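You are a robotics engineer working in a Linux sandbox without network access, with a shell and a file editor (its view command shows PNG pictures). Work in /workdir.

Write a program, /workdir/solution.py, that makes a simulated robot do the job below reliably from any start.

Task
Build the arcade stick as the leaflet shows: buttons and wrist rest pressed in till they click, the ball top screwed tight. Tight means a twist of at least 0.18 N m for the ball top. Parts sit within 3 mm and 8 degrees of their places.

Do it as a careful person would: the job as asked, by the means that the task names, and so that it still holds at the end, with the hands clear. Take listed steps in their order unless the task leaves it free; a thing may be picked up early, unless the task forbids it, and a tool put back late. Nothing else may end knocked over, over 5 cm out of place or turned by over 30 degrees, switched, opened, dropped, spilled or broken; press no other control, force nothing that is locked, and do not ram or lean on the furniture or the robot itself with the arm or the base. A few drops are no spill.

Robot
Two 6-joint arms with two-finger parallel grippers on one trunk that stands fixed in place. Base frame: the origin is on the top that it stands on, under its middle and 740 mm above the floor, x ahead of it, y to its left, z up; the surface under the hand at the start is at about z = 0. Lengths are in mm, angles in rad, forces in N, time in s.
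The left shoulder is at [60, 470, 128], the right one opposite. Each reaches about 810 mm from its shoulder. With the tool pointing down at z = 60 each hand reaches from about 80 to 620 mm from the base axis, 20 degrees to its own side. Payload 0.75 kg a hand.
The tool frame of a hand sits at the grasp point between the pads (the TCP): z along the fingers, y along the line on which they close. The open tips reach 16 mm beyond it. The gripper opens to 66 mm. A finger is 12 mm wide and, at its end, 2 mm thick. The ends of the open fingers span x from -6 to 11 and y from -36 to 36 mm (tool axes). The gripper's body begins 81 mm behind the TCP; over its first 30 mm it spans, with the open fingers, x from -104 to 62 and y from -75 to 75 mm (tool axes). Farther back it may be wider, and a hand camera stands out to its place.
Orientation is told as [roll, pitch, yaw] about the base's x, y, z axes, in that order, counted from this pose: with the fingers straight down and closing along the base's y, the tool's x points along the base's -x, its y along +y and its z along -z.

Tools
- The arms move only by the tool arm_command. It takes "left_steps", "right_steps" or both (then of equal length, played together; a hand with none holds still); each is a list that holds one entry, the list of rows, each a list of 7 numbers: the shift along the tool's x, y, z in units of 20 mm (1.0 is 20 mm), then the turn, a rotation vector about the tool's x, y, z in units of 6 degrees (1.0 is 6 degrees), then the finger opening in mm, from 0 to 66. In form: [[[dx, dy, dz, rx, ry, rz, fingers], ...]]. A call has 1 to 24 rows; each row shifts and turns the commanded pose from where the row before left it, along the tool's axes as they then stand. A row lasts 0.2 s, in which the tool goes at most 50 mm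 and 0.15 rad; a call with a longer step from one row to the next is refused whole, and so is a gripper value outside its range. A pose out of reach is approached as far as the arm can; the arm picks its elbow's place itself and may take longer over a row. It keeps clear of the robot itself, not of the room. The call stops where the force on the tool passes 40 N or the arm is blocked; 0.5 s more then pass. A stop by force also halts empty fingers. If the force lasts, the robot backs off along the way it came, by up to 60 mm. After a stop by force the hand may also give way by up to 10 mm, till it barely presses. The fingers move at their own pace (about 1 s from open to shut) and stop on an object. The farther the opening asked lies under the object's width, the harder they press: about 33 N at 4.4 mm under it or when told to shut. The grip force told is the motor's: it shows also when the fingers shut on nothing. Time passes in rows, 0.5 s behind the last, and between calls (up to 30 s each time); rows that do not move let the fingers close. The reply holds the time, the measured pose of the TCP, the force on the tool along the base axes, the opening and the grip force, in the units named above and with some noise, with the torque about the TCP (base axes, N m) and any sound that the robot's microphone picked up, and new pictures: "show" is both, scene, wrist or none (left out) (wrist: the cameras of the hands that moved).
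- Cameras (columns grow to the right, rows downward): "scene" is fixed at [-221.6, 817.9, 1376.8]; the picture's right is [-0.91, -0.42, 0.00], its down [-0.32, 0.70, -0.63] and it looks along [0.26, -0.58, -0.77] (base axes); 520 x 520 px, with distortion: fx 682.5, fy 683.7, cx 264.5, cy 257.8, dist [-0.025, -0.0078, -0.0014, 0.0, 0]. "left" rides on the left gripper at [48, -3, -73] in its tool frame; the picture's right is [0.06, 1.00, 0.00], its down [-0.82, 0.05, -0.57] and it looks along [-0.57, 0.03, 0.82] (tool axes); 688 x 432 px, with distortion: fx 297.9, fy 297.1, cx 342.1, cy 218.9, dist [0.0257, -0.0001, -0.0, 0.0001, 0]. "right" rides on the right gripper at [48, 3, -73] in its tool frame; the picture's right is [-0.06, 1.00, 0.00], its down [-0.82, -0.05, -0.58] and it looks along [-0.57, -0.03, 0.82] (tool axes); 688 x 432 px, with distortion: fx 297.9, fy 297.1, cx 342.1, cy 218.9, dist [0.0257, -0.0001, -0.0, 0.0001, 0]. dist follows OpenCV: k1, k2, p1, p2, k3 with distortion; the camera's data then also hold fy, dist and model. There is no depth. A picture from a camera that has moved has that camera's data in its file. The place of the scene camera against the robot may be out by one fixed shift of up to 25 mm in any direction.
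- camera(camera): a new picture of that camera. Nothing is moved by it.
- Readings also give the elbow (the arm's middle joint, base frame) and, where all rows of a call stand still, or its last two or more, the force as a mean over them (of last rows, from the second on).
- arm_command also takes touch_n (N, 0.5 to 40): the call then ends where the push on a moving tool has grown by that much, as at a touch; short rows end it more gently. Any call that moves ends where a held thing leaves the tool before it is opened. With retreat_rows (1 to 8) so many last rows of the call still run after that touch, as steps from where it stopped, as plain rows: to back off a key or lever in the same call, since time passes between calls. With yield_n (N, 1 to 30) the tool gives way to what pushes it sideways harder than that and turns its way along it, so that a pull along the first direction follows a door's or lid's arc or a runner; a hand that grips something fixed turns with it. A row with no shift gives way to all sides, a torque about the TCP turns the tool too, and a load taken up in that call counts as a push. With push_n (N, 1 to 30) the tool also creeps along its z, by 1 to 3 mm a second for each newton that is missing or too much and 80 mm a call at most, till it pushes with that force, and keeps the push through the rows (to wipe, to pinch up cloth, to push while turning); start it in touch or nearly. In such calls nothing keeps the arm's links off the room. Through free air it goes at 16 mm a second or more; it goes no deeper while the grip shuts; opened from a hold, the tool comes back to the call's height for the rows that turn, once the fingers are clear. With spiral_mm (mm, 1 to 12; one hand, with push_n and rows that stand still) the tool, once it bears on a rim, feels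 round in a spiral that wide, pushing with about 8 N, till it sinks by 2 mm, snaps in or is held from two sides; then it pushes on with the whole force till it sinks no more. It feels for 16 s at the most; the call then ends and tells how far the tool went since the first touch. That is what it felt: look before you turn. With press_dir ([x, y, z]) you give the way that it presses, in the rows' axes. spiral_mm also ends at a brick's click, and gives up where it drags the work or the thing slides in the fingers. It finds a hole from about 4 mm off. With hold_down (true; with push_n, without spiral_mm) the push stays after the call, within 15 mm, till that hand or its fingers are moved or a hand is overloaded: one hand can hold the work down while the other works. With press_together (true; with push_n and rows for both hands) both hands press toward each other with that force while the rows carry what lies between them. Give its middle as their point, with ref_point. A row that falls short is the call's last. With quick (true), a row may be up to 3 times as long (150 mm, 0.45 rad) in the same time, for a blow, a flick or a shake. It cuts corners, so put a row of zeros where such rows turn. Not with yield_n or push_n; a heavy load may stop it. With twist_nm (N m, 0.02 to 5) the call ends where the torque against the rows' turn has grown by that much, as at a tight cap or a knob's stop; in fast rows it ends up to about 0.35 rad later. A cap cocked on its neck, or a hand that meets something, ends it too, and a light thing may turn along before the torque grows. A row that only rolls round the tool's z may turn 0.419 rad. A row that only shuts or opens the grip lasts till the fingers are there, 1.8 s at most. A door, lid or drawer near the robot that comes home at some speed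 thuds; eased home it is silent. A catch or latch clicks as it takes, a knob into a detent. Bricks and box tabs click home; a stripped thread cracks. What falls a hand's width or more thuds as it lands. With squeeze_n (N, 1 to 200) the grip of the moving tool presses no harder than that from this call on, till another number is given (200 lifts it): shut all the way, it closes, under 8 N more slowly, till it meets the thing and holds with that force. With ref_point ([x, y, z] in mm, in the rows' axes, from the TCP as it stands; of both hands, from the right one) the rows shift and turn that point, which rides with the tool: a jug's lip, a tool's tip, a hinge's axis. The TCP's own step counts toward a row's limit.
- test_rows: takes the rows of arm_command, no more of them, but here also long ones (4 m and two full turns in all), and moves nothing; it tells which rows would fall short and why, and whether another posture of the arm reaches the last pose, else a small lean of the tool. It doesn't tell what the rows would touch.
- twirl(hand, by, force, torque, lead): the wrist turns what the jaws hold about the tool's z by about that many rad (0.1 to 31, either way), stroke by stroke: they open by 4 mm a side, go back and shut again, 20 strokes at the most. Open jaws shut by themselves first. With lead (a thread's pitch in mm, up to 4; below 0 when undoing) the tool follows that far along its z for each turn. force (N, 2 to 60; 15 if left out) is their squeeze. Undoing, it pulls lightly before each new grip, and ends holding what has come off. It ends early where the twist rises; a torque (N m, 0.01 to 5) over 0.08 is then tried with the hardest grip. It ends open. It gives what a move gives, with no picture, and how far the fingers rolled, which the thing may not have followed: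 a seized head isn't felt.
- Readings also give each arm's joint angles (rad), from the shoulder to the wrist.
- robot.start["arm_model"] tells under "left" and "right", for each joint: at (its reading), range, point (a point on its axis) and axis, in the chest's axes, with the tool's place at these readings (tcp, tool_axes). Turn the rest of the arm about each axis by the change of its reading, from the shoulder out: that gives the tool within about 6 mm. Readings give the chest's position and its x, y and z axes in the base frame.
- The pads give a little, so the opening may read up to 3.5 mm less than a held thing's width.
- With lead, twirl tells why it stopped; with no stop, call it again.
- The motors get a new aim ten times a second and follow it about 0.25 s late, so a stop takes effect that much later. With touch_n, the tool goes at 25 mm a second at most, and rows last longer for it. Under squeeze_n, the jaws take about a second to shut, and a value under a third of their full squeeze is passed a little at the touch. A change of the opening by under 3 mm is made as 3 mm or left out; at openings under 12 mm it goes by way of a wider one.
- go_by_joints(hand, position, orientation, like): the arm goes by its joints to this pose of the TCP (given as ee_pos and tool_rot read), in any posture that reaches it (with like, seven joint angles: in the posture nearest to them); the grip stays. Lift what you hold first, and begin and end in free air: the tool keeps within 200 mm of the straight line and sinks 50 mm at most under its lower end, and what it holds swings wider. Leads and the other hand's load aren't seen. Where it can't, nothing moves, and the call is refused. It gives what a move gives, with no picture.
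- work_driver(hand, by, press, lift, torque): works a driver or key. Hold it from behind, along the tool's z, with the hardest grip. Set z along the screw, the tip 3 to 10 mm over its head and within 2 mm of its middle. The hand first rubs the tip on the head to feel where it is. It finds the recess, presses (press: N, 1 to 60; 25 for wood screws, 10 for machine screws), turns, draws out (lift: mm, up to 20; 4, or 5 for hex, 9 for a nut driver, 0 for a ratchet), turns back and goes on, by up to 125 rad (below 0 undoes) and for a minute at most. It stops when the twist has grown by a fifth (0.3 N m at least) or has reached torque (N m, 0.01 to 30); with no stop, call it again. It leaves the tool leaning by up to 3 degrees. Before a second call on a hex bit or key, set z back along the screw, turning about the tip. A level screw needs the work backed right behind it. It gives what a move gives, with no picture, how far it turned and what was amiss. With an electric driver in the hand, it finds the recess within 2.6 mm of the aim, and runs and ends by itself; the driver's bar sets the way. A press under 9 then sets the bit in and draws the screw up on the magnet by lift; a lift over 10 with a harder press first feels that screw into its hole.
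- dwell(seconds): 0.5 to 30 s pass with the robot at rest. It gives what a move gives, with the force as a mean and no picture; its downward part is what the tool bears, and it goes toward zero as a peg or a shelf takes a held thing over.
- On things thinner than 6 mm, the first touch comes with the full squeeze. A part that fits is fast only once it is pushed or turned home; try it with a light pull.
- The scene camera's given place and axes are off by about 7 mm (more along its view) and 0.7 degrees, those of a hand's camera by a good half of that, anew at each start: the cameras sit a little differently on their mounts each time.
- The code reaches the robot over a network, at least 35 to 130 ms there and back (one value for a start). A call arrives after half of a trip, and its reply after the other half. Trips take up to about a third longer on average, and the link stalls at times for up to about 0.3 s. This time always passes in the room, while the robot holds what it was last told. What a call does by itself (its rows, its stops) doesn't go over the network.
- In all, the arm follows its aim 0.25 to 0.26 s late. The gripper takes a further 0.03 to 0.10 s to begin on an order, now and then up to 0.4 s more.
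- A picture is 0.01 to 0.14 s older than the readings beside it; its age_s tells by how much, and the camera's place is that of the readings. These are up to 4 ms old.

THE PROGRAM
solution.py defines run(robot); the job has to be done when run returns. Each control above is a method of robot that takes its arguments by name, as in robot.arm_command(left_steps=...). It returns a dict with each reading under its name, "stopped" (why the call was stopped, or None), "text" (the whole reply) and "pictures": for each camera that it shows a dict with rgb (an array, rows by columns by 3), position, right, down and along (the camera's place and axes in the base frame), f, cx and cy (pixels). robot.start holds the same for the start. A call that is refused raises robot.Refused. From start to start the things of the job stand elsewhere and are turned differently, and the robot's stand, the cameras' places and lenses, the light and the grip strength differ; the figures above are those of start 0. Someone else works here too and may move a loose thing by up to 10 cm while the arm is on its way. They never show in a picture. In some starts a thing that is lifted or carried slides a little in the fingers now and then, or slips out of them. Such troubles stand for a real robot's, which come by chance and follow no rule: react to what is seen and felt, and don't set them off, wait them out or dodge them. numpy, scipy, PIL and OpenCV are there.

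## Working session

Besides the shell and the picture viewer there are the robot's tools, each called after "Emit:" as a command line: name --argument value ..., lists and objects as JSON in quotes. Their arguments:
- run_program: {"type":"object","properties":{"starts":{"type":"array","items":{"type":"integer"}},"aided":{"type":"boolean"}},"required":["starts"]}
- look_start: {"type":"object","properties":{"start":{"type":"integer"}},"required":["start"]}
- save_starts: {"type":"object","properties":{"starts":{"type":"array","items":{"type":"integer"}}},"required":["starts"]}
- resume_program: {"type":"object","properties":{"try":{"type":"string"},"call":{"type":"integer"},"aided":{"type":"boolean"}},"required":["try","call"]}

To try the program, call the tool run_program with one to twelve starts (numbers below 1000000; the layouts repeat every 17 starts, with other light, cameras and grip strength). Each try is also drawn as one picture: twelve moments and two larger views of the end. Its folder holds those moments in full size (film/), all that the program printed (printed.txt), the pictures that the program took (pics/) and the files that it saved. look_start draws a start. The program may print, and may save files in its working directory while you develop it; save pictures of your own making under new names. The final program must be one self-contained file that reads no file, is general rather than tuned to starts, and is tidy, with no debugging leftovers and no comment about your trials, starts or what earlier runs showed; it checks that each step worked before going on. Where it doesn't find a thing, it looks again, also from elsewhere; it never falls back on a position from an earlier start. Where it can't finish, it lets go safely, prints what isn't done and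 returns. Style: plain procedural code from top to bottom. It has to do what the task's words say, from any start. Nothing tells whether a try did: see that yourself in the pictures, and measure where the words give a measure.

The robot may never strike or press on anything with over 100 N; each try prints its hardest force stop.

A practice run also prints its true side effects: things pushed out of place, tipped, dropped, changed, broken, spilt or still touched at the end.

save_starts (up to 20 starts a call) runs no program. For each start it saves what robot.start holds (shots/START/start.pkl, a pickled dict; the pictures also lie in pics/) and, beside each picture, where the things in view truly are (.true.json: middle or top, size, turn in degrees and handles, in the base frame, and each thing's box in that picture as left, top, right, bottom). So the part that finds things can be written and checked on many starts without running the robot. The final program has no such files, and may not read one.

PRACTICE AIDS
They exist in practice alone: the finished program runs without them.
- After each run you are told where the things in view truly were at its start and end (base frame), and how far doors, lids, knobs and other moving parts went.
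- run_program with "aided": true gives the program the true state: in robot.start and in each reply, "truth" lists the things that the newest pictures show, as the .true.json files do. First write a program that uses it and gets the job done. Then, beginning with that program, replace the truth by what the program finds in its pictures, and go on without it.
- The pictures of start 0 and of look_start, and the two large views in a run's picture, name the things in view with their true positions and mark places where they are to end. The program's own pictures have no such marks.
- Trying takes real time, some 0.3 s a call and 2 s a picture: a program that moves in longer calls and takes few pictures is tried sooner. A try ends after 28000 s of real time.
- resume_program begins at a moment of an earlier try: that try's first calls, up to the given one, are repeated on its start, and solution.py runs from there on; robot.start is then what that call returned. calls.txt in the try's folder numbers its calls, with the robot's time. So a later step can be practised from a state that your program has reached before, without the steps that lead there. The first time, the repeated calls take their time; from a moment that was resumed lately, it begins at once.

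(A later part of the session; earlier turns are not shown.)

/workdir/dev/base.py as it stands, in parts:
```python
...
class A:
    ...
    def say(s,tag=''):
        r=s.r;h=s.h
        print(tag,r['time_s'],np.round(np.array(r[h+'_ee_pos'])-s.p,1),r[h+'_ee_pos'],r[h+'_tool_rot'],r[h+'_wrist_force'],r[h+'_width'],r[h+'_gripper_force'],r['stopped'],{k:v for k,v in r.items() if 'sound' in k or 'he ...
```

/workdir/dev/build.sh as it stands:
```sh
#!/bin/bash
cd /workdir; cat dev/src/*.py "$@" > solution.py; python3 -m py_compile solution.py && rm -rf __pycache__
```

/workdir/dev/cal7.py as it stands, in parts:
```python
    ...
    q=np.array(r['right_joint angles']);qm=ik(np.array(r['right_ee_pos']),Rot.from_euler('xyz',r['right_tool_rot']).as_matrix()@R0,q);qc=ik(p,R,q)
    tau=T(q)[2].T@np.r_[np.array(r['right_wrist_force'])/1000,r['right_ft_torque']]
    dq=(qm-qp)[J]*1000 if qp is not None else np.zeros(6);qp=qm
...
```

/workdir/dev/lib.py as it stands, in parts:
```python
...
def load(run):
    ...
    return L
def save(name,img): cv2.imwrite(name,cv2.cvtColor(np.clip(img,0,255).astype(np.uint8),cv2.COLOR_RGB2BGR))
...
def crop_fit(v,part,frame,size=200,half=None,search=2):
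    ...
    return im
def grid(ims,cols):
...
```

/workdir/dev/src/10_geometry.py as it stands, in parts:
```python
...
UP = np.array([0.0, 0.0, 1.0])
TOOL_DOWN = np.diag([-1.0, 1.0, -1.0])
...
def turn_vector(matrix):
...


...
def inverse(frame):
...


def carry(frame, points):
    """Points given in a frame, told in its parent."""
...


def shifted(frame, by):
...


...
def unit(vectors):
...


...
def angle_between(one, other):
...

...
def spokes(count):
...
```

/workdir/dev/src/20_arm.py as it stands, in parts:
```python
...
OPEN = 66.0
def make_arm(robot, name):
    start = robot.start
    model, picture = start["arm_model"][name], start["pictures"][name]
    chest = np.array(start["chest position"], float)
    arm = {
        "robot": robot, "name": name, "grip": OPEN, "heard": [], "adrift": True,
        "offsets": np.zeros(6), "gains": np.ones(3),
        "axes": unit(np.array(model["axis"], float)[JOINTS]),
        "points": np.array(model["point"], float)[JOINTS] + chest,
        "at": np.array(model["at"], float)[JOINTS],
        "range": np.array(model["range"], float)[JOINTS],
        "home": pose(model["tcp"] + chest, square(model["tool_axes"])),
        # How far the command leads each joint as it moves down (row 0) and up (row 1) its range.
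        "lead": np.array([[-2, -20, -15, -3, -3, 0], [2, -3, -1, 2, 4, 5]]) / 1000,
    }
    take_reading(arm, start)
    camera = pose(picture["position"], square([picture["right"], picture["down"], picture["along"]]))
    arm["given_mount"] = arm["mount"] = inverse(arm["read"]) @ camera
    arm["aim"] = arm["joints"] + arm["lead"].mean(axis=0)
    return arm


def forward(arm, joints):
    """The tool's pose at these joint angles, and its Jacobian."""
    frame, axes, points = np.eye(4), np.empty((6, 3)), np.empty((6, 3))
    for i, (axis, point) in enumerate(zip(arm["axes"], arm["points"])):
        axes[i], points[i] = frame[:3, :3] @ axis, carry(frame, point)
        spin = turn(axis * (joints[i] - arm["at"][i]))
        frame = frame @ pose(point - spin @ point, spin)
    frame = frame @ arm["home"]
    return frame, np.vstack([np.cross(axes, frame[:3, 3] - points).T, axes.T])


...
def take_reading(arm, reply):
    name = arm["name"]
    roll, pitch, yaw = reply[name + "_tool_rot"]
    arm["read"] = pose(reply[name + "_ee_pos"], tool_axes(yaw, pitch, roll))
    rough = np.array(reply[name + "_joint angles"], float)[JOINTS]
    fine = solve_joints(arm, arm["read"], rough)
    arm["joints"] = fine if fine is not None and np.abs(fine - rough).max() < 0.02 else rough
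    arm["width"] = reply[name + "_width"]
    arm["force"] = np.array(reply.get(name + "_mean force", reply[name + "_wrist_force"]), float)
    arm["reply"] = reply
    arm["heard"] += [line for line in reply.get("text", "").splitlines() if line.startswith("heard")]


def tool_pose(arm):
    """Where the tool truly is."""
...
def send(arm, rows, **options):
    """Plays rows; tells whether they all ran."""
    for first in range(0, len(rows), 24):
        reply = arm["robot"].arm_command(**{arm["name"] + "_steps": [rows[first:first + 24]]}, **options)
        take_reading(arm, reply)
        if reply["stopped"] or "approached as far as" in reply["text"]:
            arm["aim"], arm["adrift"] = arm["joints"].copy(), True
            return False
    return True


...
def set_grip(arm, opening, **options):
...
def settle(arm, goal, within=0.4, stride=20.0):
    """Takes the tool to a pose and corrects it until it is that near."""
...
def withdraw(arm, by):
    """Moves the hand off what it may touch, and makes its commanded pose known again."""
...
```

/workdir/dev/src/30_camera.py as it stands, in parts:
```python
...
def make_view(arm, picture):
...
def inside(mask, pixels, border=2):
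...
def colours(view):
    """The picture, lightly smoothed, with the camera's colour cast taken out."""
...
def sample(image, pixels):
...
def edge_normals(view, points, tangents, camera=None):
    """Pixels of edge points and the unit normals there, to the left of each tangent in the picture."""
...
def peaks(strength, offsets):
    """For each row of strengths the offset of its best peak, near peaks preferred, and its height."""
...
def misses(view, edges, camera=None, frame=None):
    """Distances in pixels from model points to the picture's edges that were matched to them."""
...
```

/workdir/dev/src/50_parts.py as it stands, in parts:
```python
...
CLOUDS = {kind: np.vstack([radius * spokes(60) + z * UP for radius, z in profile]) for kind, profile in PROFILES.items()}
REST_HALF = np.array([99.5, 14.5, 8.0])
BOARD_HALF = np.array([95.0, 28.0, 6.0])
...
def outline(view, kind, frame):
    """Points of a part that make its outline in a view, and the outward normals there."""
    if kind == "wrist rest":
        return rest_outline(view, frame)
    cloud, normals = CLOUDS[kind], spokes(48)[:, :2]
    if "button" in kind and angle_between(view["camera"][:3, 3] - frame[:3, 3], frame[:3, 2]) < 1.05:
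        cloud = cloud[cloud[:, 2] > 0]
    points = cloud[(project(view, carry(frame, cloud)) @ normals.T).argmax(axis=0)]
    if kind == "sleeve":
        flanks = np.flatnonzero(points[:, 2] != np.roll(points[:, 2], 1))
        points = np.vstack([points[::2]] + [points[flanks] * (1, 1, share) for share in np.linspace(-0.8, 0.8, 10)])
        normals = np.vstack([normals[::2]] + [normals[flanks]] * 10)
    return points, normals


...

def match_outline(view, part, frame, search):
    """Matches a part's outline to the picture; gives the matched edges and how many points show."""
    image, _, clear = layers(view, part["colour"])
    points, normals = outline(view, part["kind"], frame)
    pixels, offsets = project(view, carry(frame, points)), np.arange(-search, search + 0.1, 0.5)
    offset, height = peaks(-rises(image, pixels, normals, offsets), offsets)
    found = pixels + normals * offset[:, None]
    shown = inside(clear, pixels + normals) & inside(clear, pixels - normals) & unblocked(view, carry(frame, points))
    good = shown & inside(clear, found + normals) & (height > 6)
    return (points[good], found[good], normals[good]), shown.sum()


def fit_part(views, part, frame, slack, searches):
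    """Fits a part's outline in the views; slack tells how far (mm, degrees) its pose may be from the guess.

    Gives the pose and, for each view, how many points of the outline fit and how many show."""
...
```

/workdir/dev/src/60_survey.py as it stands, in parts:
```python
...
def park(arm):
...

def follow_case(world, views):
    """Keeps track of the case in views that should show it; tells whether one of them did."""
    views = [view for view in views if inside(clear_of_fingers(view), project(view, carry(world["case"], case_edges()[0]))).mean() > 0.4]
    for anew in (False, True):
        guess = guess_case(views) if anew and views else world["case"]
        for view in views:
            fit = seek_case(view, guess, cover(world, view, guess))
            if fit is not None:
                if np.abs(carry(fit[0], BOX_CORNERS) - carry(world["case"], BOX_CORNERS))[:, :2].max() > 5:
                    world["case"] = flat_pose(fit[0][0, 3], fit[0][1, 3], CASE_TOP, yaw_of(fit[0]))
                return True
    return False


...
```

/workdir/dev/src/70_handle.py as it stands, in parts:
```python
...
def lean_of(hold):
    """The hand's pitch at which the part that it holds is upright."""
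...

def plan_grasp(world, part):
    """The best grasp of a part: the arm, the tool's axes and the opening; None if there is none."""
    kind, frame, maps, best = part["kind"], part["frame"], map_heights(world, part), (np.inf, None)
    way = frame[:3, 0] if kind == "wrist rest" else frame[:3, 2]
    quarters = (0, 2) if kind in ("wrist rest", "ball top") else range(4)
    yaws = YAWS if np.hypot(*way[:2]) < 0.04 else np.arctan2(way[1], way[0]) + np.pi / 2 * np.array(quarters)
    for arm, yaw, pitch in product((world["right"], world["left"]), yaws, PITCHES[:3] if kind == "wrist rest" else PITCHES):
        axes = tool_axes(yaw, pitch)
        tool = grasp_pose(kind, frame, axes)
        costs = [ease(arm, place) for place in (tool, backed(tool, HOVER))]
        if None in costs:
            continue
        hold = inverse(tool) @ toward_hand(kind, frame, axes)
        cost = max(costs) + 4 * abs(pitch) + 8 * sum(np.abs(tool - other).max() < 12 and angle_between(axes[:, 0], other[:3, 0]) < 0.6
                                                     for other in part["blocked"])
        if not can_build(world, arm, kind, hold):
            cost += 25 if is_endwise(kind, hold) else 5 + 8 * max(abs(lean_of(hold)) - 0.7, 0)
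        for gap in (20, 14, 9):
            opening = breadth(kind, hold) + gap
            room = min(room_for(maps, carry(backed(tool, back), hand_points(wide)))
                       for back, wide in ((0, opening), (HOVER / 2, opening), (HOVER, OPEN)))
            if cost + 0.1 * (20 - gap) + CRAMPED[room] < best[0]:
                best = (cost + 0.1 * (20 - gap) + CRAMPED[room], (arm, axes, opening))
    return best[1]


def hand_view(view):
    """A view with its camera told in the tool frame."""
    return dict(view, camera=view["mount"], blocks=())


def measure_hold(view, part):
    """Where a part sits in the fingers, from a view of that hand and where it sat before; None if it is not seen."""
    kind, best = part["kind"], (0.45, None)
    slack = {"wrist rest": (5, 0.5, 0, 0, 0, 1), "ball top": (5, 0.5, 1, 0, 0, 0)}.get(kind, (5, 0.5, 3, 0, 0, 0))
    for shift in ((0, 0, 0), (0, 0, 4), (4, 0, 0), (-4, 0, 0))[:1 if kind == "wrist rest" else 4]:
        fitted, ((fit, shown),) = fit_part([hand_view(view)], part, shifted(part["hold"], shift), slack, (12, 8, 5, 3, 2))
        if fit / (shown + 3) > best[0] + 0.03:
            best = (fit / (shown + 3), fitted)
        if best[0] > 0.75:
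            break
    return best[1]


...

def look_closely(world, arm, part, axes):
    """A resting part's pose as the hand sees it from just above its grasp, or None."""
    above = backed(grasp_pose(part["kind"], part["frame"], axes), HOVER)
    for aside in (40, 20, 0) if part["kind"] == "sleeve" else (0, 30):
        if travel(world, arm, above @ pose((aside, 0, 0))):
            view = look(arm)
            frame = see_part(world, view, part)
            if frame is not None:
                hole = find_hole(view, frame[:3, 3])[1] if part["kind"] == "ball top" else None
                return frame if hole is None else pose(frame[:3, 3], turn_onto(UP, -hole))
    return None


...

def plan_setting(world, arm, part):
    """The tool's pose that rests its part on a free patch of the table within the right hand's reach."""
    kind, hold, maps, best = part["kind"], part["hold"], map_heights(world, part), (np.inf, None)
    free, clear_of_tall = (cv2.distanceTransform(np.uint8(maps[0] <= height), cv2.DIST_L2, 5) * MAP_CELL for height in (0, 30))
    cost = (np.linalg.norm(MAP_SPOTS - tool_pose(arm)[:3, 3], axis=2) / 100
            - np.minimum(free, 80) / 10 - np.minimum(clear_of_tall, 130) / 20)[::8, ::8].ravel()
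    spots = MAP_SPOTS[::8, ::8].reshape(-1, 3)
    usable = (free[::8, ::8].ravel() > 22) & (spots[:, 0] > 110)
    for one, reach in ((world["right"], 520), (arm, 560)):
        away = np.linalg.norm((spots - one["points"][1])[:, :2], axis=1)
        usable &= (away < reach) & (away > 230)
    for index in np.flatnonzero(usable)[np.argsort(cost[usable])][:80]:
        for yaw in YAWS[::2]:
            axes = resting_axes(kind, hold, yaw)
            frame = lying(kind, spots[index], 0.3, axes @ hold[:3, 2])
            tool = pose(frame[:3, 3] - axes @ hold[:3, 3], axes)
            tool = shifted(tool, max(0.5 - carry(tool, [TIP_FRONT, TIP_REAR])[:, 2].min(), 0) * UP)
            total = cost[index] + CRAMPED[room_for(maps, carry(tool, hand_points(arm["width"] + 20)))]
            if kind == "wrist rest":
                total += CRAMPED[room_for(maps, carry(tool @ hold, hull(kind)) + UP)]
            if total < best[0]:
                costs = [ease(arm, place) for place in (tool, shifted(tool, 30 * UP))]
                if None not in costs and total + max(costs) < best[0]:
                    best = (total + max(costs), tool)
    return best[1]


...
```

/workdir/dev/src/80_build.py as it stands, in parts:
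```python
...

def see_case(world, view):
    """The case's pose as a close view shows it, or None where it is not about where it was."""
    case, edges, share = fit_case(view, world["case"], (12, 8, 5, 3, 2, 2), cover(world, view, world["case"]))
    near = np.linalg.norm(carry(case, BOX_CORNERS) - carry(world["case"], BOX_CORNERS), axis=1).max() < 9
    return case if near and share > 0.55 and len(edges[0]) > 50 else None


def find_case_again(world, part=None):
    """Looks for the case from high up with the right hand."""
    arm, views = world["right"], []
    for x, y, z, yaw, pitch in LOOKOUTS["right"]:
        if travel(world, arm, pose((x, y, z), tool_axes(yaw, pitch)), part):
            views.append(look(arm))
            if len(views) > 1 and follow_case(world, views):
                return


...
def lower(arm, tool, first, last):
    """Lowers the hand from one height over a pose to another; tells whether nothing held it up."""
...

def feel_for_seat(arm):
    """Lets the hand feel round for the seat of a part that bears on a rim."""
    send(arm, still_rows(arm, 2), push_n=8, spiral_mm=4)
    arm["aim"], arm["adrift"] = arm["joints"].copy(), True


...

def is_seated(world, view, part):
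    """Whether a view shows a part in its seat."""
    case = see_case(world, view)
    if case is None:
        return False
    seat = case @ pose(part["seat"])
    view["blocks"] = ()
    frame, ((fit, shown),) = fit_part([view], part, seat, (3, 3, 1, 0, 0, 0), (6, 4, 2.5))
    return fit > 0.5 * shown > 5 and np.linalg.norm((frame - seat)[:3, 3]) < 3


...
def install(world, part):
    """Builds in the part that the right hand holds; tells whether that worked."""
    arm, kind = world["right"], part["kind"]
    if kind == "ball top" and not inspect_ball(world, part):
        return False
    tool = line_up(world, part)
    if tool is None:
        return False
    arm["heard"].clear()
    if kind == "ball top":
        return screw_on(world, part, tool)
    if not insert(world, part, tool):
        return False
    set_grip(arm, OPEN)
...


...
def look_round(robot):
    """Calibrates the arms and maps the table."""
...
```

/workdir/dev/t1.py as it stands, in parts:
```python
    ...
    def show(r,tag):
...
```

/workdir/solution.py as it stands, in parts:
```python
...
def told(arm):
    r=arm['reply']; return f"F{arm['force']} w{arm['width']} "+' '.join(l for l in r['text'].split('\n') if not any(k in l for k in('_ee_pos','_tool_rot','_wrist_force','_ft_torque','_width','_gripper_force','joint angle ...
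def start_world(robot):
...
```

```bash
cd /workdir && cat > dev/src/85_screw.py <<'E'
def screw_on(world, part, tool):
    arm, entry = world["right"], HEIGHTS["ball top"][0]
    settle(arm, shifted(tool, (entry + 4) * UP), 0.3)
    lower(arm, tool, entry + 1.5, 3)
    say(' ball z', miss(arm, tool), told(arm), tr(arm, 'ball'))
    for _ in range(4):
        take_reading(arm, arm["robot"].twirl(hand="right", by=31, force=15, torque=0.25, lead=1.0))
        say(' twirl', miss(arm, tool), arm['reply']['stopped'], told(arm, 900), tr(arm, 'ball'))
        if arm['reply']['stopped']: break
    part["hold"] = None
    arm["aim"], arm["adrift"], arm["grip"] = arm["joints"].copy(), True, arm["width"]
    set_grip(arm, OPEN)
    withdraw(arm, 50 * UP)
    return True


E
cat > dev/src/90_run.py <<'E'
def run(robot):
    world = look_round(robot)
    for part in world["parts"]:
        build_in(world, part)
    park(world["right"])
E
cat > dev/h_rec.py <<'E'


# ---- dev recorder
import pickle,time,traceback,os
np.set_printoptions(precision=1,suppress=True,linewidth=200)
REC=[]; G={'calls':0}
def look(arm):
    reply = arm["robot"].camera(camera=arm["name"])
    v=make_view(arm, reply["pictures"][arm["name"]])
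    v['truth']=reply.get('truth'); v['n']=len(REC); v['call']=G['calls']
    v['offsets']=arm['offsets'].copy(); v['by']=traceback.extract_stack()[-2].name
    if 'W' in G:
        v['case']=G['W']['case']; v['parts']=[{k:(x.copy() if hasattr(x,'copy') else x) for k,x in p.items()} for p in G['W']['parts']]
    REC.append(v); return v
def strip_arm(a): return {k:v for k,v in a.items() if k not in('robot','reply','lens','clear')}
def dump(robot,**more):
    A={}
    for v in REC: A.setdefault(v['arm']['name'],strip_arm(v['arm']))
    pickle.dump(dict(start=robot.start,views=[dict(v,arm=A[v['arm']['name']],layers={}) for v in REC],arms=A,**more),open('log.pkl','wb'))
def say(*a): print(*a,flush=True)
def miss(arm,goal):
    t=tool_pose(arm); return np.r_[t[:3,3]-goal[:3,3],np.degrees(turn_vector(t[:3,:3]@goal[:3,:3].T))]
def told(arm,n=260):
    r=arm['reply']; return f"F{arm['force']} w{arm['width']} "+' '.join(l for l in r['text'].split('\n') if not any(k in l for k in('_ee_pos','_tool_rot','_wrist_force','_ft_torque','_width','_gripper_force','joint angles','_elbow','chest','time_s','truth','mean force','joints allow')))[:n]
def tr(arm,name):
    return [(t['centre'],t['tilt'],t['yaw']) for t in look(arm)['truth'] or [] if name in t['name']]
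class Counted:
    def __init__(s,r): s.r=r; s.start=r.start; s.Refused=r.Refused
    def __getattr__(s,k):
        def call(**kw):
            G['calls']+=1; r=getattr(s.r,k)(**kw); G['t']=r.get('time_s',G.get('t',0))
            for l in [l for l in r.get('text','').splitlines() if l.startswith('heard') or 'approached as far' in l]+([r['stopped']] if r.get('stopped') else []): say('   !',G['calls'],k,l[:150])
            return r
        return call
def brief(x):
    if isinstance(x,np.ndarray) and x.shape==(4,4): return f"{x[:3,3]}z{np.round(x[:3,2],2).tolist()}"
    if isinstance(x,dict): return x.get('name','')
    if isinstance(x,tuple): return ' '.join(brief(y) for y in x)
    if isinstance(x,np.ndarray) and x.shape==(3,3): return str(np.degrees(Rotation.from_matrix(x@TOOL_DOWN).as_euler('xyz')).round())
    if isinstance(x,float): return f'{x:.2f}'
    return str(x)
def trace(name,show=None):
    f=globals()[name]
    def g(*a,**k):
        r=f(*a,**k); s=brief(r) if show is None else show(r,*a)
        if s is not None: say(f" {G['calls']}/v{len(REC)-1} {name}",s)
        return r
    globals()[name]=g
for n in('plan_grasp','look_closely','measure_hold','insert','is_seated','find_case_again','plan_setting','find_hole','follow_case'): trace(n)
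trace('search',lambda r,W,p:brief(p['frame']))
trace('pick',lambda r,W,a,p,*_:f"{r} w{a['width']} {brief(p['hold'])}")
trace('inspect_ball',lambda r,W,p:f"{r} {brief(p['hold'])}")
trace('see_case',lambda r,W,v:'None' if r is None else f"{(r-W['case'])[:3,3]} {np.degrees(turn_vector(r[:3,:3]@W['case'][:3,:3].T))}")
trace('lower',lambda r,a,t,*_:f"{r} {miss(a,t)} F{a['force']}")
trace('feel_for_seat',lambda r,a:f"{tool_pose(a)[:3,3]} {told(a,500)}")
trace('press',lambda r,W,*_:f"{r}")
trace('travel',lambda r,W,a,g,*_:None if r else f"FAILED {a['name']} {brief(g)}")
def save_state(W,name):
    pickle.dump((dict(W,right=strip_arm(W['right']),left=strip_arm(W['left'])),G['calls']),open(name+'.pkl','wb'))
_build_in=build_in
def build_in(W,p):
    G['W']=W; i=[q is p for q in W['parts']].index(True); save_state(W,f'state{i}')
    say(f"== {i} {p['name']} call {G['calls']} t{G.get('t',0):.0f} {brief(p['frame'])}"); _build_in(W,p)
def load_state(robot,path):
    W,G['calls']=pickle.load(open(path,'rb'))
    for n in('right','left'): W[n]['robot']=robot; W[n]['reply']=robot.start
    G['W']=W; return W
_run=run
def run(robot):
    robot=Counted(robot); t0=time.time()
    try: (globals().get('experiment') or _run)(robot)
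    finally:
        say('end',G['calls'],G.get('t'),round(time.time()-t0)); W=G.get('W',{}); dump(robot,case=W.get('case'),clutter=W.get('clutter'),board=W.get('board'))
E
dev/build.sh dev/h_rec.py && echo ok
```

```text
ok
```

Emit:
run_program --starts '[3]' --aided true

```text
start 3: the program crashed; ended at 3375 s after 1563 calls; force stops 0; side effects: none; picture: runs/018_start3/film.png
truly, at the start (base frame, mm): arcade stick case middle [310.0, -150.0, 44.0], turned -90.0 degrees; lever sleeve middle [488.0, -171.0, 13.0], turned 124.0 degrees; dust disc middle [312.0, -372.0, 28.0], turned -110.0 degrees; arcade button middle [448.0, 20.0, 12.0], turned -73.0 degrees; arcade button middle [154.0, -133.0, 12.0], turned -10.0 degrees; arcade button middle [160.0, -19.0, 12.0], turned -60.0 degrees; arcade button middle [346.0, 39.0, 12.0], turned -177.0 degrees; arcade button middle [295.0, 115.0, 12.0], turned 42.0 degrees; arcade button middle [377.0, 109.0, 12.0], turned 118.0 degrees; menu button middle [439.0, -54.0, 12.0], turned 1.0 degrees; menu button middle [146.0, 138.0, 12.0], turned -163.0 degrees; wrist rest middle [459.0, -252.0, 8.0], turned -95.0 degrees; ball top middle [433.0, -196.0, 17.0], turned -111.0 degrees; solid state drive middle [325.0, 232.0, 54.0], turned -90.0 degrees; solid state drive middle [325.0, 275.0, 54.0], turned -90.0 degrees; peg holder middle [312.0, -372.0, 17.0], turned -110.0 degrees
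truly, at the end (base frame, mm): arcade stick case middle [310.0, -150.0, 44.0], turned -90.0 degrees; lever sleeve middle [488.0, -171.0, 13.0], turned 124.0 degrees; dust disc middle [312.0, -372.0, 28.0], turned -110.0 degrees; arcade button middle [302.0, -199.0, 46.0], turned -62.0 degrees; arcade button middle [302.0, -236.0, 46.0], turned 81.0 degrees; arcade button middle [340.0, -241.0, 46.0], turned 10.0 degrees; arcade button middle [288.0, -164.0, 46.0], turned 19.0 degrees; arcade button middle [326.0, -170.0, 46.0], turned 89.0 degrees; arcade button middle [340.0, -204.0, 46.0], turned 144.0 degrees; menu button middle [377.0, -105.0, 46.0], turned 79.0 degrees; menu button middle [377.0, -142.0, 46.0], turned -147.0 degrees; wrist rest middle [304.0, -504.0, 8.0], turned 179.0 degrees; ball top middle [433.0, -196.0, 16.0], turned -111.0 degrees; peg holder middle [312.0, -372.0, 17.0], turned -110.0 degrees; memory bar middle [285.0, 405.0, 31.0], turned -90.0 degrees; memory bar middle [285.0, 365.0, 31.0], turned -90.0 degrees
ld [ 3.2  0.2 11.7]z[0.0, -0.01, -1.0]
 1473/v449 see_case None
 1478/v451 follow_case False
 1480/v452 follow_case False
 1482/v453 follow_case False
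 1484/v454 follow_case False
 1486/v455 follow_case False
 1486/v455 find_case_again None
 1489/v456 measure_hold [ 3.   0.1 11.7]z[0.0, -0.01, -1.0]
 1489/v456 see_case None
 1494/v458 follow_case False
 1496/v459 follow_case False
 1498/v460 follow_case False
 1500/v461 follow_case False
 1502/v462 follow_case False
 1502/v462 find_case_again None
 1505/v463 measure_hold [ 2.8  0.1 11.7]z[0.0, -0.01, -1.0]
 1505/v463 see_case None
 1510/v465 follow_case False
 1512/v466 follow_case False
 1514/v467 follow_case False
 1516/v468 follow_case False
 1518/v469 follow_case False
 1518/v469 find_case_again None
 1521/v470 measure_hold [ 2.6  0.1 11.7]z[0.0, -0.01, -1.0]
 1521/v470 see_case None
 1526/v472 follow_case False
 1528/v473 follow_case False
 1530/v474 follow_case False
 1532/v475 follow_case False
 1534/v476 follow_case False
 1534/v476 find_case_again None
 1537/v477 measure_hold [ 2.4  0.1 11.7]z[0.0, -0.01, -1.0]
 1537/v477 see_case None
 1542/v479 follow_case False
 1544/v480 follow_case False
 1546/v481 follow_case False
 1548/v482 follow_case False
 1550/v483 follow_case False
 1550/v483 find_case_again None
 1551/v484 measure_hold [ 2.3  0.2 11.7]z[0.0, -0.01, -1.0]
 1551/v484 plan_setting [ 308.3 -504.1   20. ]z[-0.0, -0.01, -1.0]
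 1557/v484 plan_grasp right [ 0.  0. -0.] 49.00
 1559/v485 look_closely [ 305.4 -505.     8. ]z[0.0, -0.0, 1.0]
 1563/v485 pick False w49.0 None
end 1563 3375.0 2982
Traceback (most recent call last):
  File "solution.py", line 1816, in run
    try: (globals().get('experiment') or _run)(robot)
         ~~~~~~~~~~~~~~~~~~~~~~~~~~~~~~~~~~~~~^^^^^^^
  File "solution.py", line 1744, in run
    build_in(world, part)
    ~~~~~~~~^^^^^^^^^^^^^
  File "solution.py", line 1808, in build_in
    say(f"== {i} {p['name']} call {G['calls']} t{G.get('t',0):.0f} {brief(p['frame'])}"); _build_in(W,p)
                                                                                          ~~~~~~~~~^^^^^
  File "solution.py", line 1712, in build_in
    raise Unfinished(f"the {part['name']} could not be built in")
<run_path>.Unfinished: the wrist rest could not be built in
```

```bash
cd /workdir && awk '/== 8/{c=1} {print} c&&++n>8{exit}' runs/018_start3/printed.txt | cut -c1-260 | head -120
```

```text
== 0 white menu button call 39 t65 [437.3 -52.9  12.1]z[0.0, 0.0, 1.0]
 39/v16 plan_grasp right [0. 0. 0.] 47.00
 42/v17 look_closely [437.3 -53.3  11.6]z[0.0, 0.0, 1.0]
 46/v17 pick False w47.0 None
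 46/v17 plan_grasp right [   0.    0. -180.] 47.00
 52/v18 travel FAILED right [464.3 -53.3  71.1]z[0.0, 0.0, -1.0]
 52/v18 look_closely None
 52/v18 pick False w66.1 None
 56/v19 follow_case False
 56/v19 search [438.2 -53.6  11.9]z[0.0, 0.0, 1.0]
 56/v19 plan_grasp right [   0.    0. -180.] 47.00
 59/v20 look_closely [438.2 -53.2  12. ]z[0.0, 0.0, 1.0]
 69/v20 pick True w25.8 [ 2.6  0.  17.7]z[0.0, 0.0, -1.0]
 75/v22 measure_hold None
 76/v23 measure_hold [ 0.5 -0.2 19.8]z[0.0, 0.0, -1.0]
 76/v23 plan_setting [ 498.5 -455.8   32.3]z[-0.0, 0.0, -1.0]
 83/v23 plan_grasp right [0. 0. 0.] 47.00
 85/v24 look_closely [ 495.9 -455.3   11. ]z[0.0, 0.0, 1.0]
 91/v24 pick True w25.8 [ 2.7  0.  13.3]z[-0.0, -0.0, -1.0]
 95/v26 measure_hold [ 2.7  0.  14.7]z[-0.0, -0.0, -1.0]
 95/v26 see_case [0.4 0.2 0.3] [0.3 0.4 0.1]
 105/v26 lower True [-0.4  0.5  8.7 -0.2 -0.1  0.2] F[3.7 2.9 0. ]
 107/v26 insert True
 109/v27 see_case [0.2 0.1 0.2] [0.3 0.5 0.1]
 109/v27 is_seated True
   ! 117 arm_command heard: snap
 118/v27 press True
== 1 green menu button call 118 t202 [144.  137.4  12. ]z[0.0, 0.0, 1.0]
 118/v27 plan_grasp right [  0. -17.  75.] 46.96
 122/v28 look_closely [144.  137.6  12.6]z[0.0, 0.0, 1.0]
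 126/v28 pick False w47.0 None
 126/v28 plan_grasp right [  0. -17. 120.] 47.00
 128/v29 look_closely [142.7 137.5  12.1]z[0.0, 0.0, 1.0]
 138/v29 pick True w23.5 [ 4.6  0.  11.9]z[-0.3, 0.0, -0.96]
 143/v31 measure_hold None
 144/v32 measure_hold [ 3.  -0.2 11.1]z[-0.3, 0.0, -0.96]
 144/v32 plan_setting [ 497.6 -455.9   24. ]z[0.3, 0.0, -0.96]
 152/v32 plan_grasp right [0. 0. 0.] 47.00
 154/v33 look_closely [ 502.8 -455.1   11.1]z[-0.0, 0.0, 1.0]
 160/v33 pick True w25.5 [ 2.6  0.  13.8]z[0.0, -0.0, -1.0]
 165/v35 measure_hold [ 1.8 -0.1 16.1]z[0.0, -0.0, -1.0]
 165/v35 see_case [0.8 0.3 0.7] [0.2 0.3 0.1]
 175/v35 lower True [ 0.1 -0.1 10.2  0.   0.   0.1] F[-2.6 -2.9 -0.2]
 177/v35 insert True
 179/v36 see_case [1.  0.1 0.6] [0.1 0.4 0.1]
 179/v36 is_seated True
   ! 188 arm_command heard: snap
 189/v36 press True
== 2 blue arcade button call 189 t308 [292.7 115.6  11.4]z[0.0, 0.0, 1.0]
 189/v36 plan_grasp right [  0. -17.  60.] 53.00
 193/v37 look_closely [292.7 114.7  12.2]z[0.0, 0.0, 1.0]
 203/v37 pick True w31.6 [ 3.2  0.  14.6]z[-0.29, -0.0, -0.96]
 208/v39 measure_hold [ 2.9  0.  13.7]z[-0.29, -0.0, -0.96]
 208/v39 see_case [ 0.7 -0.2  0.3] [0.2 0.6 0.1]
 218/v39 lower True [ 0.3  0.3 11.  -0.2  0.  -0.2] F[0.5 0.7 2. ]
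 220/v39 insert True
 222/v40 see_case [ 0.7 -0.3  0.2] [0.2 0.5 0.1]
 222/v40 is_seated True
   ! 228 arm_command heard: snap
 229/v40 press True
== 3 yellow arcade button call 229 t362 [375.4 109.6  10.2]z[0.0, 0.0, 1.0]
 229/v40 plan_grasp right [  0. -26.  60.] 53.00
 233/v41 look_closely [375.4 109.1  11.8]z[0.0, 0.0, 1.0]
 241/v41 pick True w31.4 [ 3.3  0.  12.2]z[-0.43, 0.0, -0.9]
 246/v43 measure_hold [ 3.3  0.1 12. ]z[-0.43, 0.0, -0.9]
 246/v43 see_case [ 0.9 -0.2  0.1] [0.1 0.5 0.1]
 256/v43 lower True [-0.1  0.5 11.   0.1  0.   0.1] F[-1.   1.6  0.9]
 258/v43 insert True
 260/v44 see_case [ 0.9 -0.2  0.1] [0.2 0.6 0. ]
 260/v44 is_seated True
   ! 268 arm_command heard: snap
 269/v44 press True
== 4 red arcade button call 269 t414 [158.2 -20.6  12. ]z[0.0, 0.0, 1.0]
 269/v44 plan_grasp right [ 0.  0. 15.] 52.95
 272/v45 look_closely [159.3 -20.4  12.6]z[0.0, 0.0, 1.0]
 278/v45 pick True w31.4 [ 2.5  0.  13.6]z[0.01, -0.0, -1.0]
 283/v47 measure_hold [ 2.8  0.  12.5]z[0.01, -0.0, -1.0]
 283/v47 see_case [0.7 0.1 0.1] [0.2 0.6 0. ]
 293/v47 lower True [-0.6  0.1 10.1 -0.2 -0.1  0.1] F[2.3 1.7 2.5]
 295/v47 insert True
 297/v48 see_case [ 0.7 -0.1  0.3] [0.2 0.6 0.1]
 297/v48 is_seated True
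   ! 305 arm_command heard: snap
 306/v48 press True
== 5 red arcade button call 306 t465 [345.   39.9  11.3]z[0.0, 0.0, 1.0]
 306/v48 plan_grasp right [ 0. -9. 75.] 52.95
 310/v49 look_closely [344.5  39.6  11.8]z[0.0, 0.0, 1.0]
 314/v49 pick False w52.9 None
 314/v49 plan_grasp right [  0.  -9. 120.] 53.00
 316/v50 look_closely [344.4  39.6  11.8]z[0.0, 0.0, 1.0]
 322/v50 pick True w29.7 [2.9 0.  9.3]z[-0.15, 0.01, -0.99]
 324/v52 measure_hold [ 3.4 -0.   8.5]z[-0.15, 0.01, -0.99]
 324/v52 plan_setting [138.1  26.1  21.4]z[-0.01, 0.15, -0.99]
 330/v52 plan_grasp right [  0.   0. 105.] 52.96
 332/v53 look_closely [138.6  24.2  13. ]z[-0.0, 0.0, 1.0]
 342/v53 pick True w31.4 [ 2.6  0.  13.8]z[0.0, 0.0, -1.0]
 347/v55 measure_hold [ 2.8 -0.1 12.6]z[0.0, 0.0, -1.0]
 347/v55 see_case [0.4 0.4 0.2] [0.4 0.6 0.1]
 357/v55 lower True [ 0.2  0.3  9.7  0.  -0.4 -0. ] F[0.  0.5 1.5]
 359/v55 insert True
 361/v56 see_case [0.3 0.3 0.5] [0.3 0.6 0.1]
 361/v56 is_seated True
   ! 368 arm_command heard: snap
 369/v56 press True
== 6 blue arcade button call 369 t553 [446.7  21.7  11.3]z[0.0, 0.0, 1.0]
 369/v56 plan_grasp right [  0. -17.  45.] 52.95
 373/v57 look_closely [446.5  21.   11. ]z[0.0, 0.0, 1.0]
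 383/v57 pick True w31.4 [ 5.5  0.  17.1]z[-0.3, 0.0, -0.96]
 388/v59 measure_hold [ 5.4  0.  16.2]z[-0.3, 0.0, -0.96]
 388/v59 see_case [ 0.5 -0.1  0.3] [0.1 0.7 0.1]
 398/v59 lower True [-0.2 -0.3 10.2 -0.   0.   0. ] F[0.1 0.7 1.8]
 400/v59 insert True
 402/v60 see_case [ 0.4 -0.   0.1] [0.1 0.6 0.1]
 402/v60 is_seated True
   ! 412 arm_command heard: snap
 413/v60 press True
== 7 yellow arcade button call 413 t611 [ 153.5 -134.7   13.2]z[0.0, 0.0, 1.0]
 413/v60 plan_grasp right [ 0.  0. 30.] 53.00
 415/v61 look_closely [ 154.1 -134.5   12.5]z[0.0, 0.0, 1.0]
 422/v61 pick True w31.6 [ 3.6  0.  16.2]z[-0.01, 0.0, -1.0]
```

```bash
cd /workdir && sed -n 40,70p runs/018_start3/calls.txt | cut -c1-220; awk '/== 8/{c=1} c&&++n<14{print}' runs/018_start3/printed.txt | cut -c1-200; cat > dev/t6.py <<'E'
exec(open('/workdir/dev/lib.py').read())
L=load('018_start3'); V=L['views']; L['views']=V[:80]; pickle.dump(L,open('/workdir/runs/018_start3/log.pkl','wb'))
for v in V[64:72]: print(v['n'],v['by'],v['tool'][:3,3])
save('/tmp/a.png',grid([V[i]['picture']['rgb'] for i in (22,31,67,69)],2))
E
python3 dev/t6.py; du -sh runs; df -h /workdir | tail -1
```

```text
40 77.3 s arm_command
41 78.5 s arm_command
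42 78.6 s camera
43 79.6 s arm_command
44 82.2 s arm_command
45 83.6 s arm_command
46 85.8 s arm_command
47 87.5 s arm_command
48 92.9 s arm_command
49 93.9 s arm_command
50 94.0 s camera
51 95.0 s arm_command
52 96.4 s arm_command
53 97.4 s arm_command
54 102.8 s arm_command
55 106.0 s arm_command
56 106.0 s camera
57 109.8 s arm_command
58 115.2 s arm_command
59 115.3 s camera
60 116.3 s arm_command
61 118.5 s arm_command
62 119.7 s arm_command
63 120.7 s arm_command
64 121.9 s arm_command
65 123.3 s arm_command
66 124.3 s arm_command
67 125.5 s arm_command
68 127.0 s arm_command
69 128.6 s arm_command
70 128.7 s camera
== 8 wrist rest call 448 t656 [ 458.4 -250.5    8. ]z[0.0, 0.0, 1.0]
 448/v64 plan_grasp right [ 0.  0. 85.] 49.00
 451/v65 look_closely [ 459.8 -252.9    8. ]z[0.0, 0.0, 1.0]
 461/v65 pick True w26.9 [ 3.7  0.  14.8]z[-0.0, -0.0, -1.0]
 466/v67 measure_hold [ 3.5  0.1 14.8]z[-0.0, -0.0, -1.0]
 466/v67 see_case None
 471/v69 follow_case False
 473/v70 follow_case False
 475/v71 follow_case False
 477/v72 follow_case False
 479/v73 follow_case False
 479/v73 find_case_again None
 482/v74 measure_hold [ 3.4  0.2 14.8]z[-0.0, -0.0, -1.0]
64 install [ 302.6 -234.3  107.7]
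65 look_closely [ 459.2 -246.1   67.3]
66 line_up [ 460.1 -250.    48.1]
67 line_up [ 244.2 -148.6   86.8]
68 find_case_again [ 349.  -180.7  277.3]
69 find_case_again [ 350.6 -107.1  267.9]
70 find_case_again [ 210.2 -246.7  271.6]
71 find_case_again [ 150.  -248.5  270.9]
1.1G	runs
/dev/vda        252G  2.6G   79G   4% /
```

View /tmp/a.png

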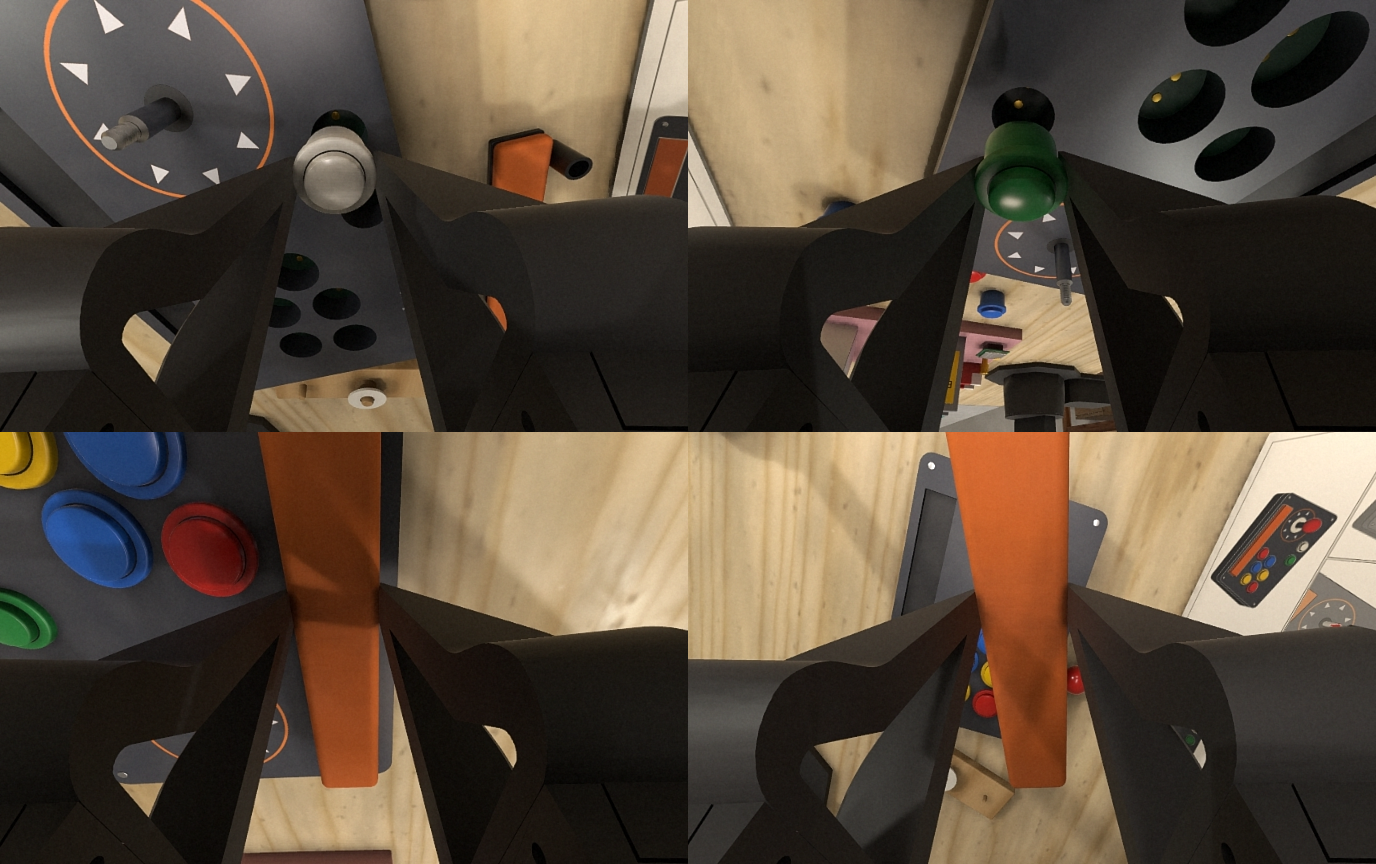

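```bash
cd /workdir
cat > dev/t6.py <<'E'
exec(open('/workdir/dev/lib.py').read())
L=load('018_start3'); V=L['views']; ims=[]
for i in (22,26,31,35,39,43,47,52,59,63):
    v=V[i]; p=[p for p in v['parts'] if p['hold'] is not None][0]; hv=hand_view(v)
    f,c=fit_part([hv],p,p['hold'],(5,0.5,3,0,0,0),(12,8,5,3,2))
    f2,c2=fit_part([hv],p,p['hold'],(5,0.5,3,0,5,0),(12,8,5,3,2))
    t=min([t for t in v['truth'] if 'button' in t['name']],key=lambda t:np.linalg.norm(t['centre']-(v['tool']@f)[:3,3]))
    print(i,p['name'],p['hold'][:3,3],f[:3,3],c,f2[:3,3],np.degrees(lean_of(f2)-lean_of(p['hold'])).round(1),c2,t['tilt'],t['centre']-(v['tool']@f)[:3,3])
    ims.append(crop_fit(hv,p,f,280))
save('/tmp/a.png',grid(ims,5)*1.3)
E
python3 dev/t6.py
```

```text
22 white menu button [ 2.6  0.  17.7] [ 2.6  0.2 19.7] [[11 34]] [ 3.9  0.  18. ] 0.5 [[10 34]] 0 [-0.9 -0.8  2. ]
26 white menu button [ 2.7  0.  13.3] [ 2.7  0.  14.7] [[17 31]] [ 4.2  0.1 12.7] 1.5 [[16 31]] 1 [ 0.1 -0.2  0.3]
31 green menu button [ 4.6  0.  11.9] [ 3.  -0.2 11.2] [[12 24]] [ 3.  -0.2 11.1] -0.1 [[11 23]] 2 [ 0.5 -3.4  3.1]
35 green menu button [ 2.6  0.  13.8] [ 3.4  0.  13.9] [[16 31]] [ 3.9  0.1 13.1] 1.4 [[17 31]] 1 [-0.9  0.8 -0.9]
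39 blue arcade button [ 3.2  0.  14.6] [ 2.9  0.  13.7] [[15 28]] [ 2.9  0.  13.8] 0.5 [[15 28]] 0 [-0.7 -0.4  0.2]
43 yellow arcade button [ 3.3  0.  12.2] [ 3.3  0.1 12. ] [[13 24]] [ 3.5  0.  11.9] 1.1 [[13 24]] 1 [-2.  -0.4  1.1]
47 red arcade button [ 2.5  0.  13.6] [ 2.8  0.  12.5] [[23 32]] [ 3.5  0.1 11.7] 1.9 [[18 32]] 1 [-1.8 -0.1  1.2]
52 red arcade button [2.9 0.  9.3] [ 3.1 -0.   8.7] [[16 27]] [ 3.  -0.   8.9] 0.3 [[16 27]] 1 [ 1.5 -0.2 -0. ]
59 blue arcade button [ 5.5  0.  17.1] [ 5.4  0.  16.2] [[19 30]] [ 5.3 -0.  16.4] 0.6 [[19 31]] 0 [-0.8  0.9  0. ]
63 yellow arcade button [ 3.6  0.  16.2] [ 2.3 -0.1 14.6] [[22 32]] [ 3.2  0.  13.6] 2.6 [[17 32]] 0 [-1.1  0.2  0. ]
```

View /tmp/a.png

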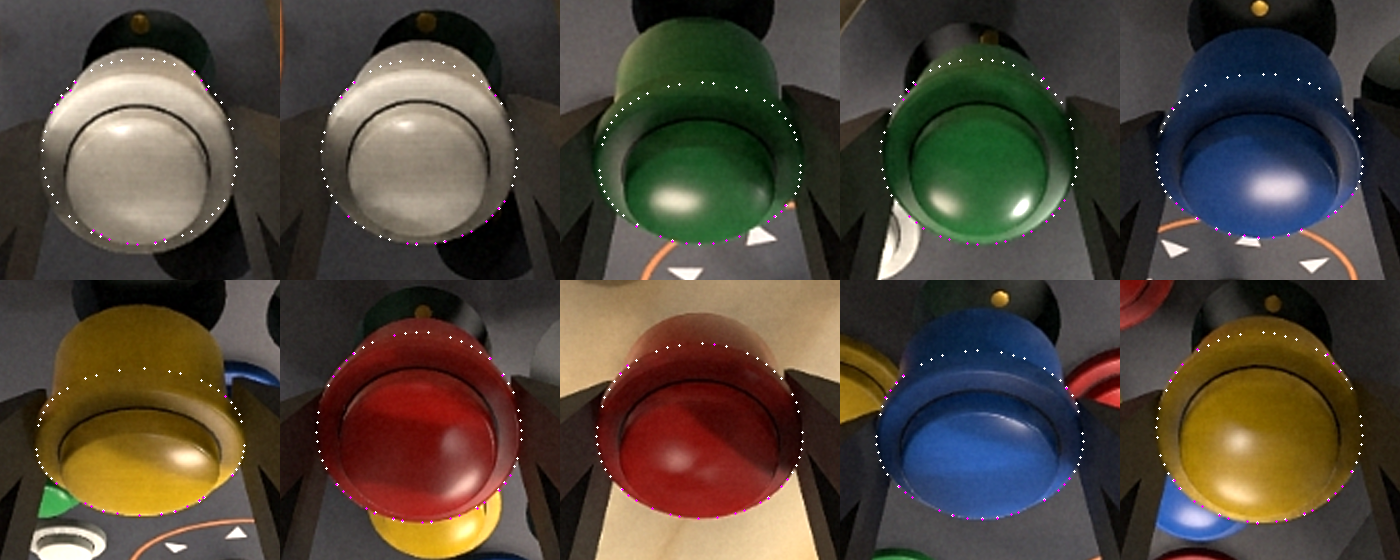

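```bash
cd /workdir && python3 - <<'E'
def sub(f,a,b,n=1):
    s=open(f).read(); assert a in s,(f,a); open(f,'w').write(s.replace(a,b) if n==0 else s.replace(a,b,n))
f='dev/src/50_parts.py'
sub(f,'''    if "button" in kind and angle_between(''','''    if "button" in kind and "held" not in view and angle_between(''')
sub(f,'''    good = shown & inside(clear, found + normals) & (height > 6)
    return (points[good], found[good], normals[good]), shown.sum()
''','''    good = shown & inside(clear, found + normals) & (height > 6)
    edges = (points[good], found[good], normals[good])
    if "held" in view and part["kind"] in GROOVES:
        line, count = match_circle(view, frame, *GROOVES[part["kind"]], offsets)
        return tuple(np.vstack(pair) for pair in zip(edges, line)), shown.sum() + count
    return edges, shown.sum()
''')
sub(f,'''def match_outline(''','''def match_circle(view, frame, radius, height, offsets):
    """Matches the near half of a thin dark line round a part's axis; gives the matched edges and how many there could be."""
    ways = spokes(48)[spokes(48) @ unit(carry(inverse(frame), view["camera"][:3, 3]) * (1, 1, 0)) > 0.1]
    points, shade = radius * ways + height * UP, np.log(colours(view).sum(axis=2) + 20)
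    pixels, normals = edge_normals(view, carry(frame, points), np.cross(ways, UP) @ frame[:3, :3].T)
    before, line, after = (sample(shade, pixels[:, None] + normals[:, None] * (offsets + by)[:, None]) for by in (-2.5, 0, 2.5))
    offset, depth = peaks((before + after) / 2 - line - np.abs(before - after) / 3, offsets)
    return (points[depth > 0.1], (pixels + normals * offset[:, None])[depth > 0.1], normals[depth > 0.1]), len(points)


def match_outline(''')
sub(f,'REST_HALF = ','# The radius and the height of the dark line round a button\'s cap.\nGROOVES = {"arcade button": (12.7, 7.4), "menu button": (9.7, 7.4)}\nREST_HALF = ')
sub('dev/src/70_handle.py','camera=view["mount"], blocks=())','camera=view["mount"], blocks=(), held=True)')
E
cat > dev/t6.py <<'E'
exec(open('/workdir/dev/lib.py').read())
L=load('018_start3'); V=L['views']; ims=[]
I=(22,26,31,35,39,43,47,52,59,63)
def go(show):
  tot=0;lean=[];dz=[]
  for i in I:
    v=V[i]; p=[p for p in v['parts'] if p['hold'] is not None][0]; hv=hand_view(v)
    f2,c2=fit_part([hv],p,p['hold'],(5,0.5,3,0,5,0),(12,8,5,3,2))
    e=misses(hv,match_outline(hv,p,f2,2)[0],frame=f2); tot+=np.minimum(e**2,1.5).mean(); lean.append(np.degrees(lean_of(f2)-lean_of(p['hold']))); dz.append((f2-p['hold'])[:3,3])
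    if show:
        print(i,p['name'],p['hold'][:3,3],f2[:3,3],lean[-1].round(1),c2)
        ims.append(crop_fit(hv,p,f2,280))
  return round(tot/len(I),3),np.round(np.mean(lean),1),np.round(np.std(lean),1),np.mean(dz,0),np.std(dz,0)
print(go(1))
save('/tmp/a.png',grid(ims,5)*1.3)
for dr,z in product((-0.6,-0.3,0,0.3),(6.6,7.0,7.4,7.8)):
    GROOVES.update({"arcade button": (12.7+dr, z), "menu button": (9.7+dr, z)}); print(dr,z,*go(0))
E
python3 dev/t6.py
```

```text
22 white menu button [ 2.6  0.  17.7] [ 1.5 -0.2 18.4] 1.3 [[52 56]]
26 white menu button [ 2.7  0.  13.3] [ 1.7 -0.1 15.8] 0.3 [[50 54]]
31 green menu button [ 4.6  0.  11.9] [ 3.9 -0.1 10. ] 2.4 [[45 53]]
35 green menu button [ 2.6  0.  13.8] [ 1.6 -0.2 16.2] 0.6 [[50 54]]
39 blue arcade button [ 3.2  0.  14.6] [ 1.8 -0.1 15.2] 1.0 [[48 56]]
43 yellow arcade button [ 3.3  0.  12.2] [ 2.2 -0.2 13.6] 0.7 [[48 56]]
47 red arcade button [ 2.5  0.  13.6] [ 2.  -0.2 13.4] 0.6 [[50 56]]
52 red arcade button [2.9 0.  9.3] [ 2.2 -0.1 10. ] 1.0 [[40 53]]
59 blue arcade button [ 5.5  0.  17.1] [ 4.  -0.1 18.2] 0.1 [[48 55]]
63 yellow arcade button [ 3.6  0.  16.2] [ 1.8 -0.1 15.1] 1.0 [[55 55]]
(np.float64(0.197), np.float64(0.9), np.float64(0.6), array([-1.1, -0.1,  0.6]), array([0.4, 0. , 1.3]))
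-0.6 6.6 0.246 1.4 0.8 [-0.9 -0.1  0.4] [0.4 0.1 1.3]
-0.6 7.0 0.265 2.0 0.7 [-0.9 -0.1  0.4] [0.5 0.1 1.3]
-0.6 7.4 0.278 2.6 0.6 [-0.8 -0.1  0.3] [0.5 0.1 1.3]
-0.6 7.8 0.299 3.2 0.7 [-0.7 -0.1  0.2] [0.5 0.1 1.3]
-0.3 6.6 0.253 0.5 0.7 [-1.1 -0.1  0.6] [0.4 0.  1.3]
-0.3 7.0 0.254 1.2 0.7 [-1.  -0.1  0.5] [0.4 0.  1.3]
-0.3 7.4 0.252 1.8 0.6 [-0.9 -0.1  0.4] [0.4 0.  1.3]
-0.3 7.8 0.256 2.4 0.7 [-0.8 -0.1  0.3] [0.4 0.  1.3]
0 6.6 0.199 -0.4 0.6 [-1.3 -0.1  0.8] [0.4 0.  1.3]
0 7.0 0.193 0.3 0.6 [-1.2 -0.1  0.7] [0.4 0.  1.3]
0 7.4 0.197 0.9 0.6 [-1.1 -0.1  0.6] [0.4 0.  1.3]
0 7.8 0.202 1.5 0.7 [-1.  -0.1  0.5] [0.4 0.  1.3]
0.3 6.6 0.137 -1.3 0.5 [-1.5 -0.2  1. ] [0.4 0.  1.4]
0.3 7.0 0.142 -0.7 0.5 [-1.4 -0.2  0.9] [0.4 0.  1.4]
0.3 7.4 0.139 -0.0 0.6 [-1.3 -0.2  0.8] [0.4 0.  1.4]
0.3 7.8 0.145 0.6 0.7 [-1.2 -0.2  0.8] [0.4 0.  1.4]
```

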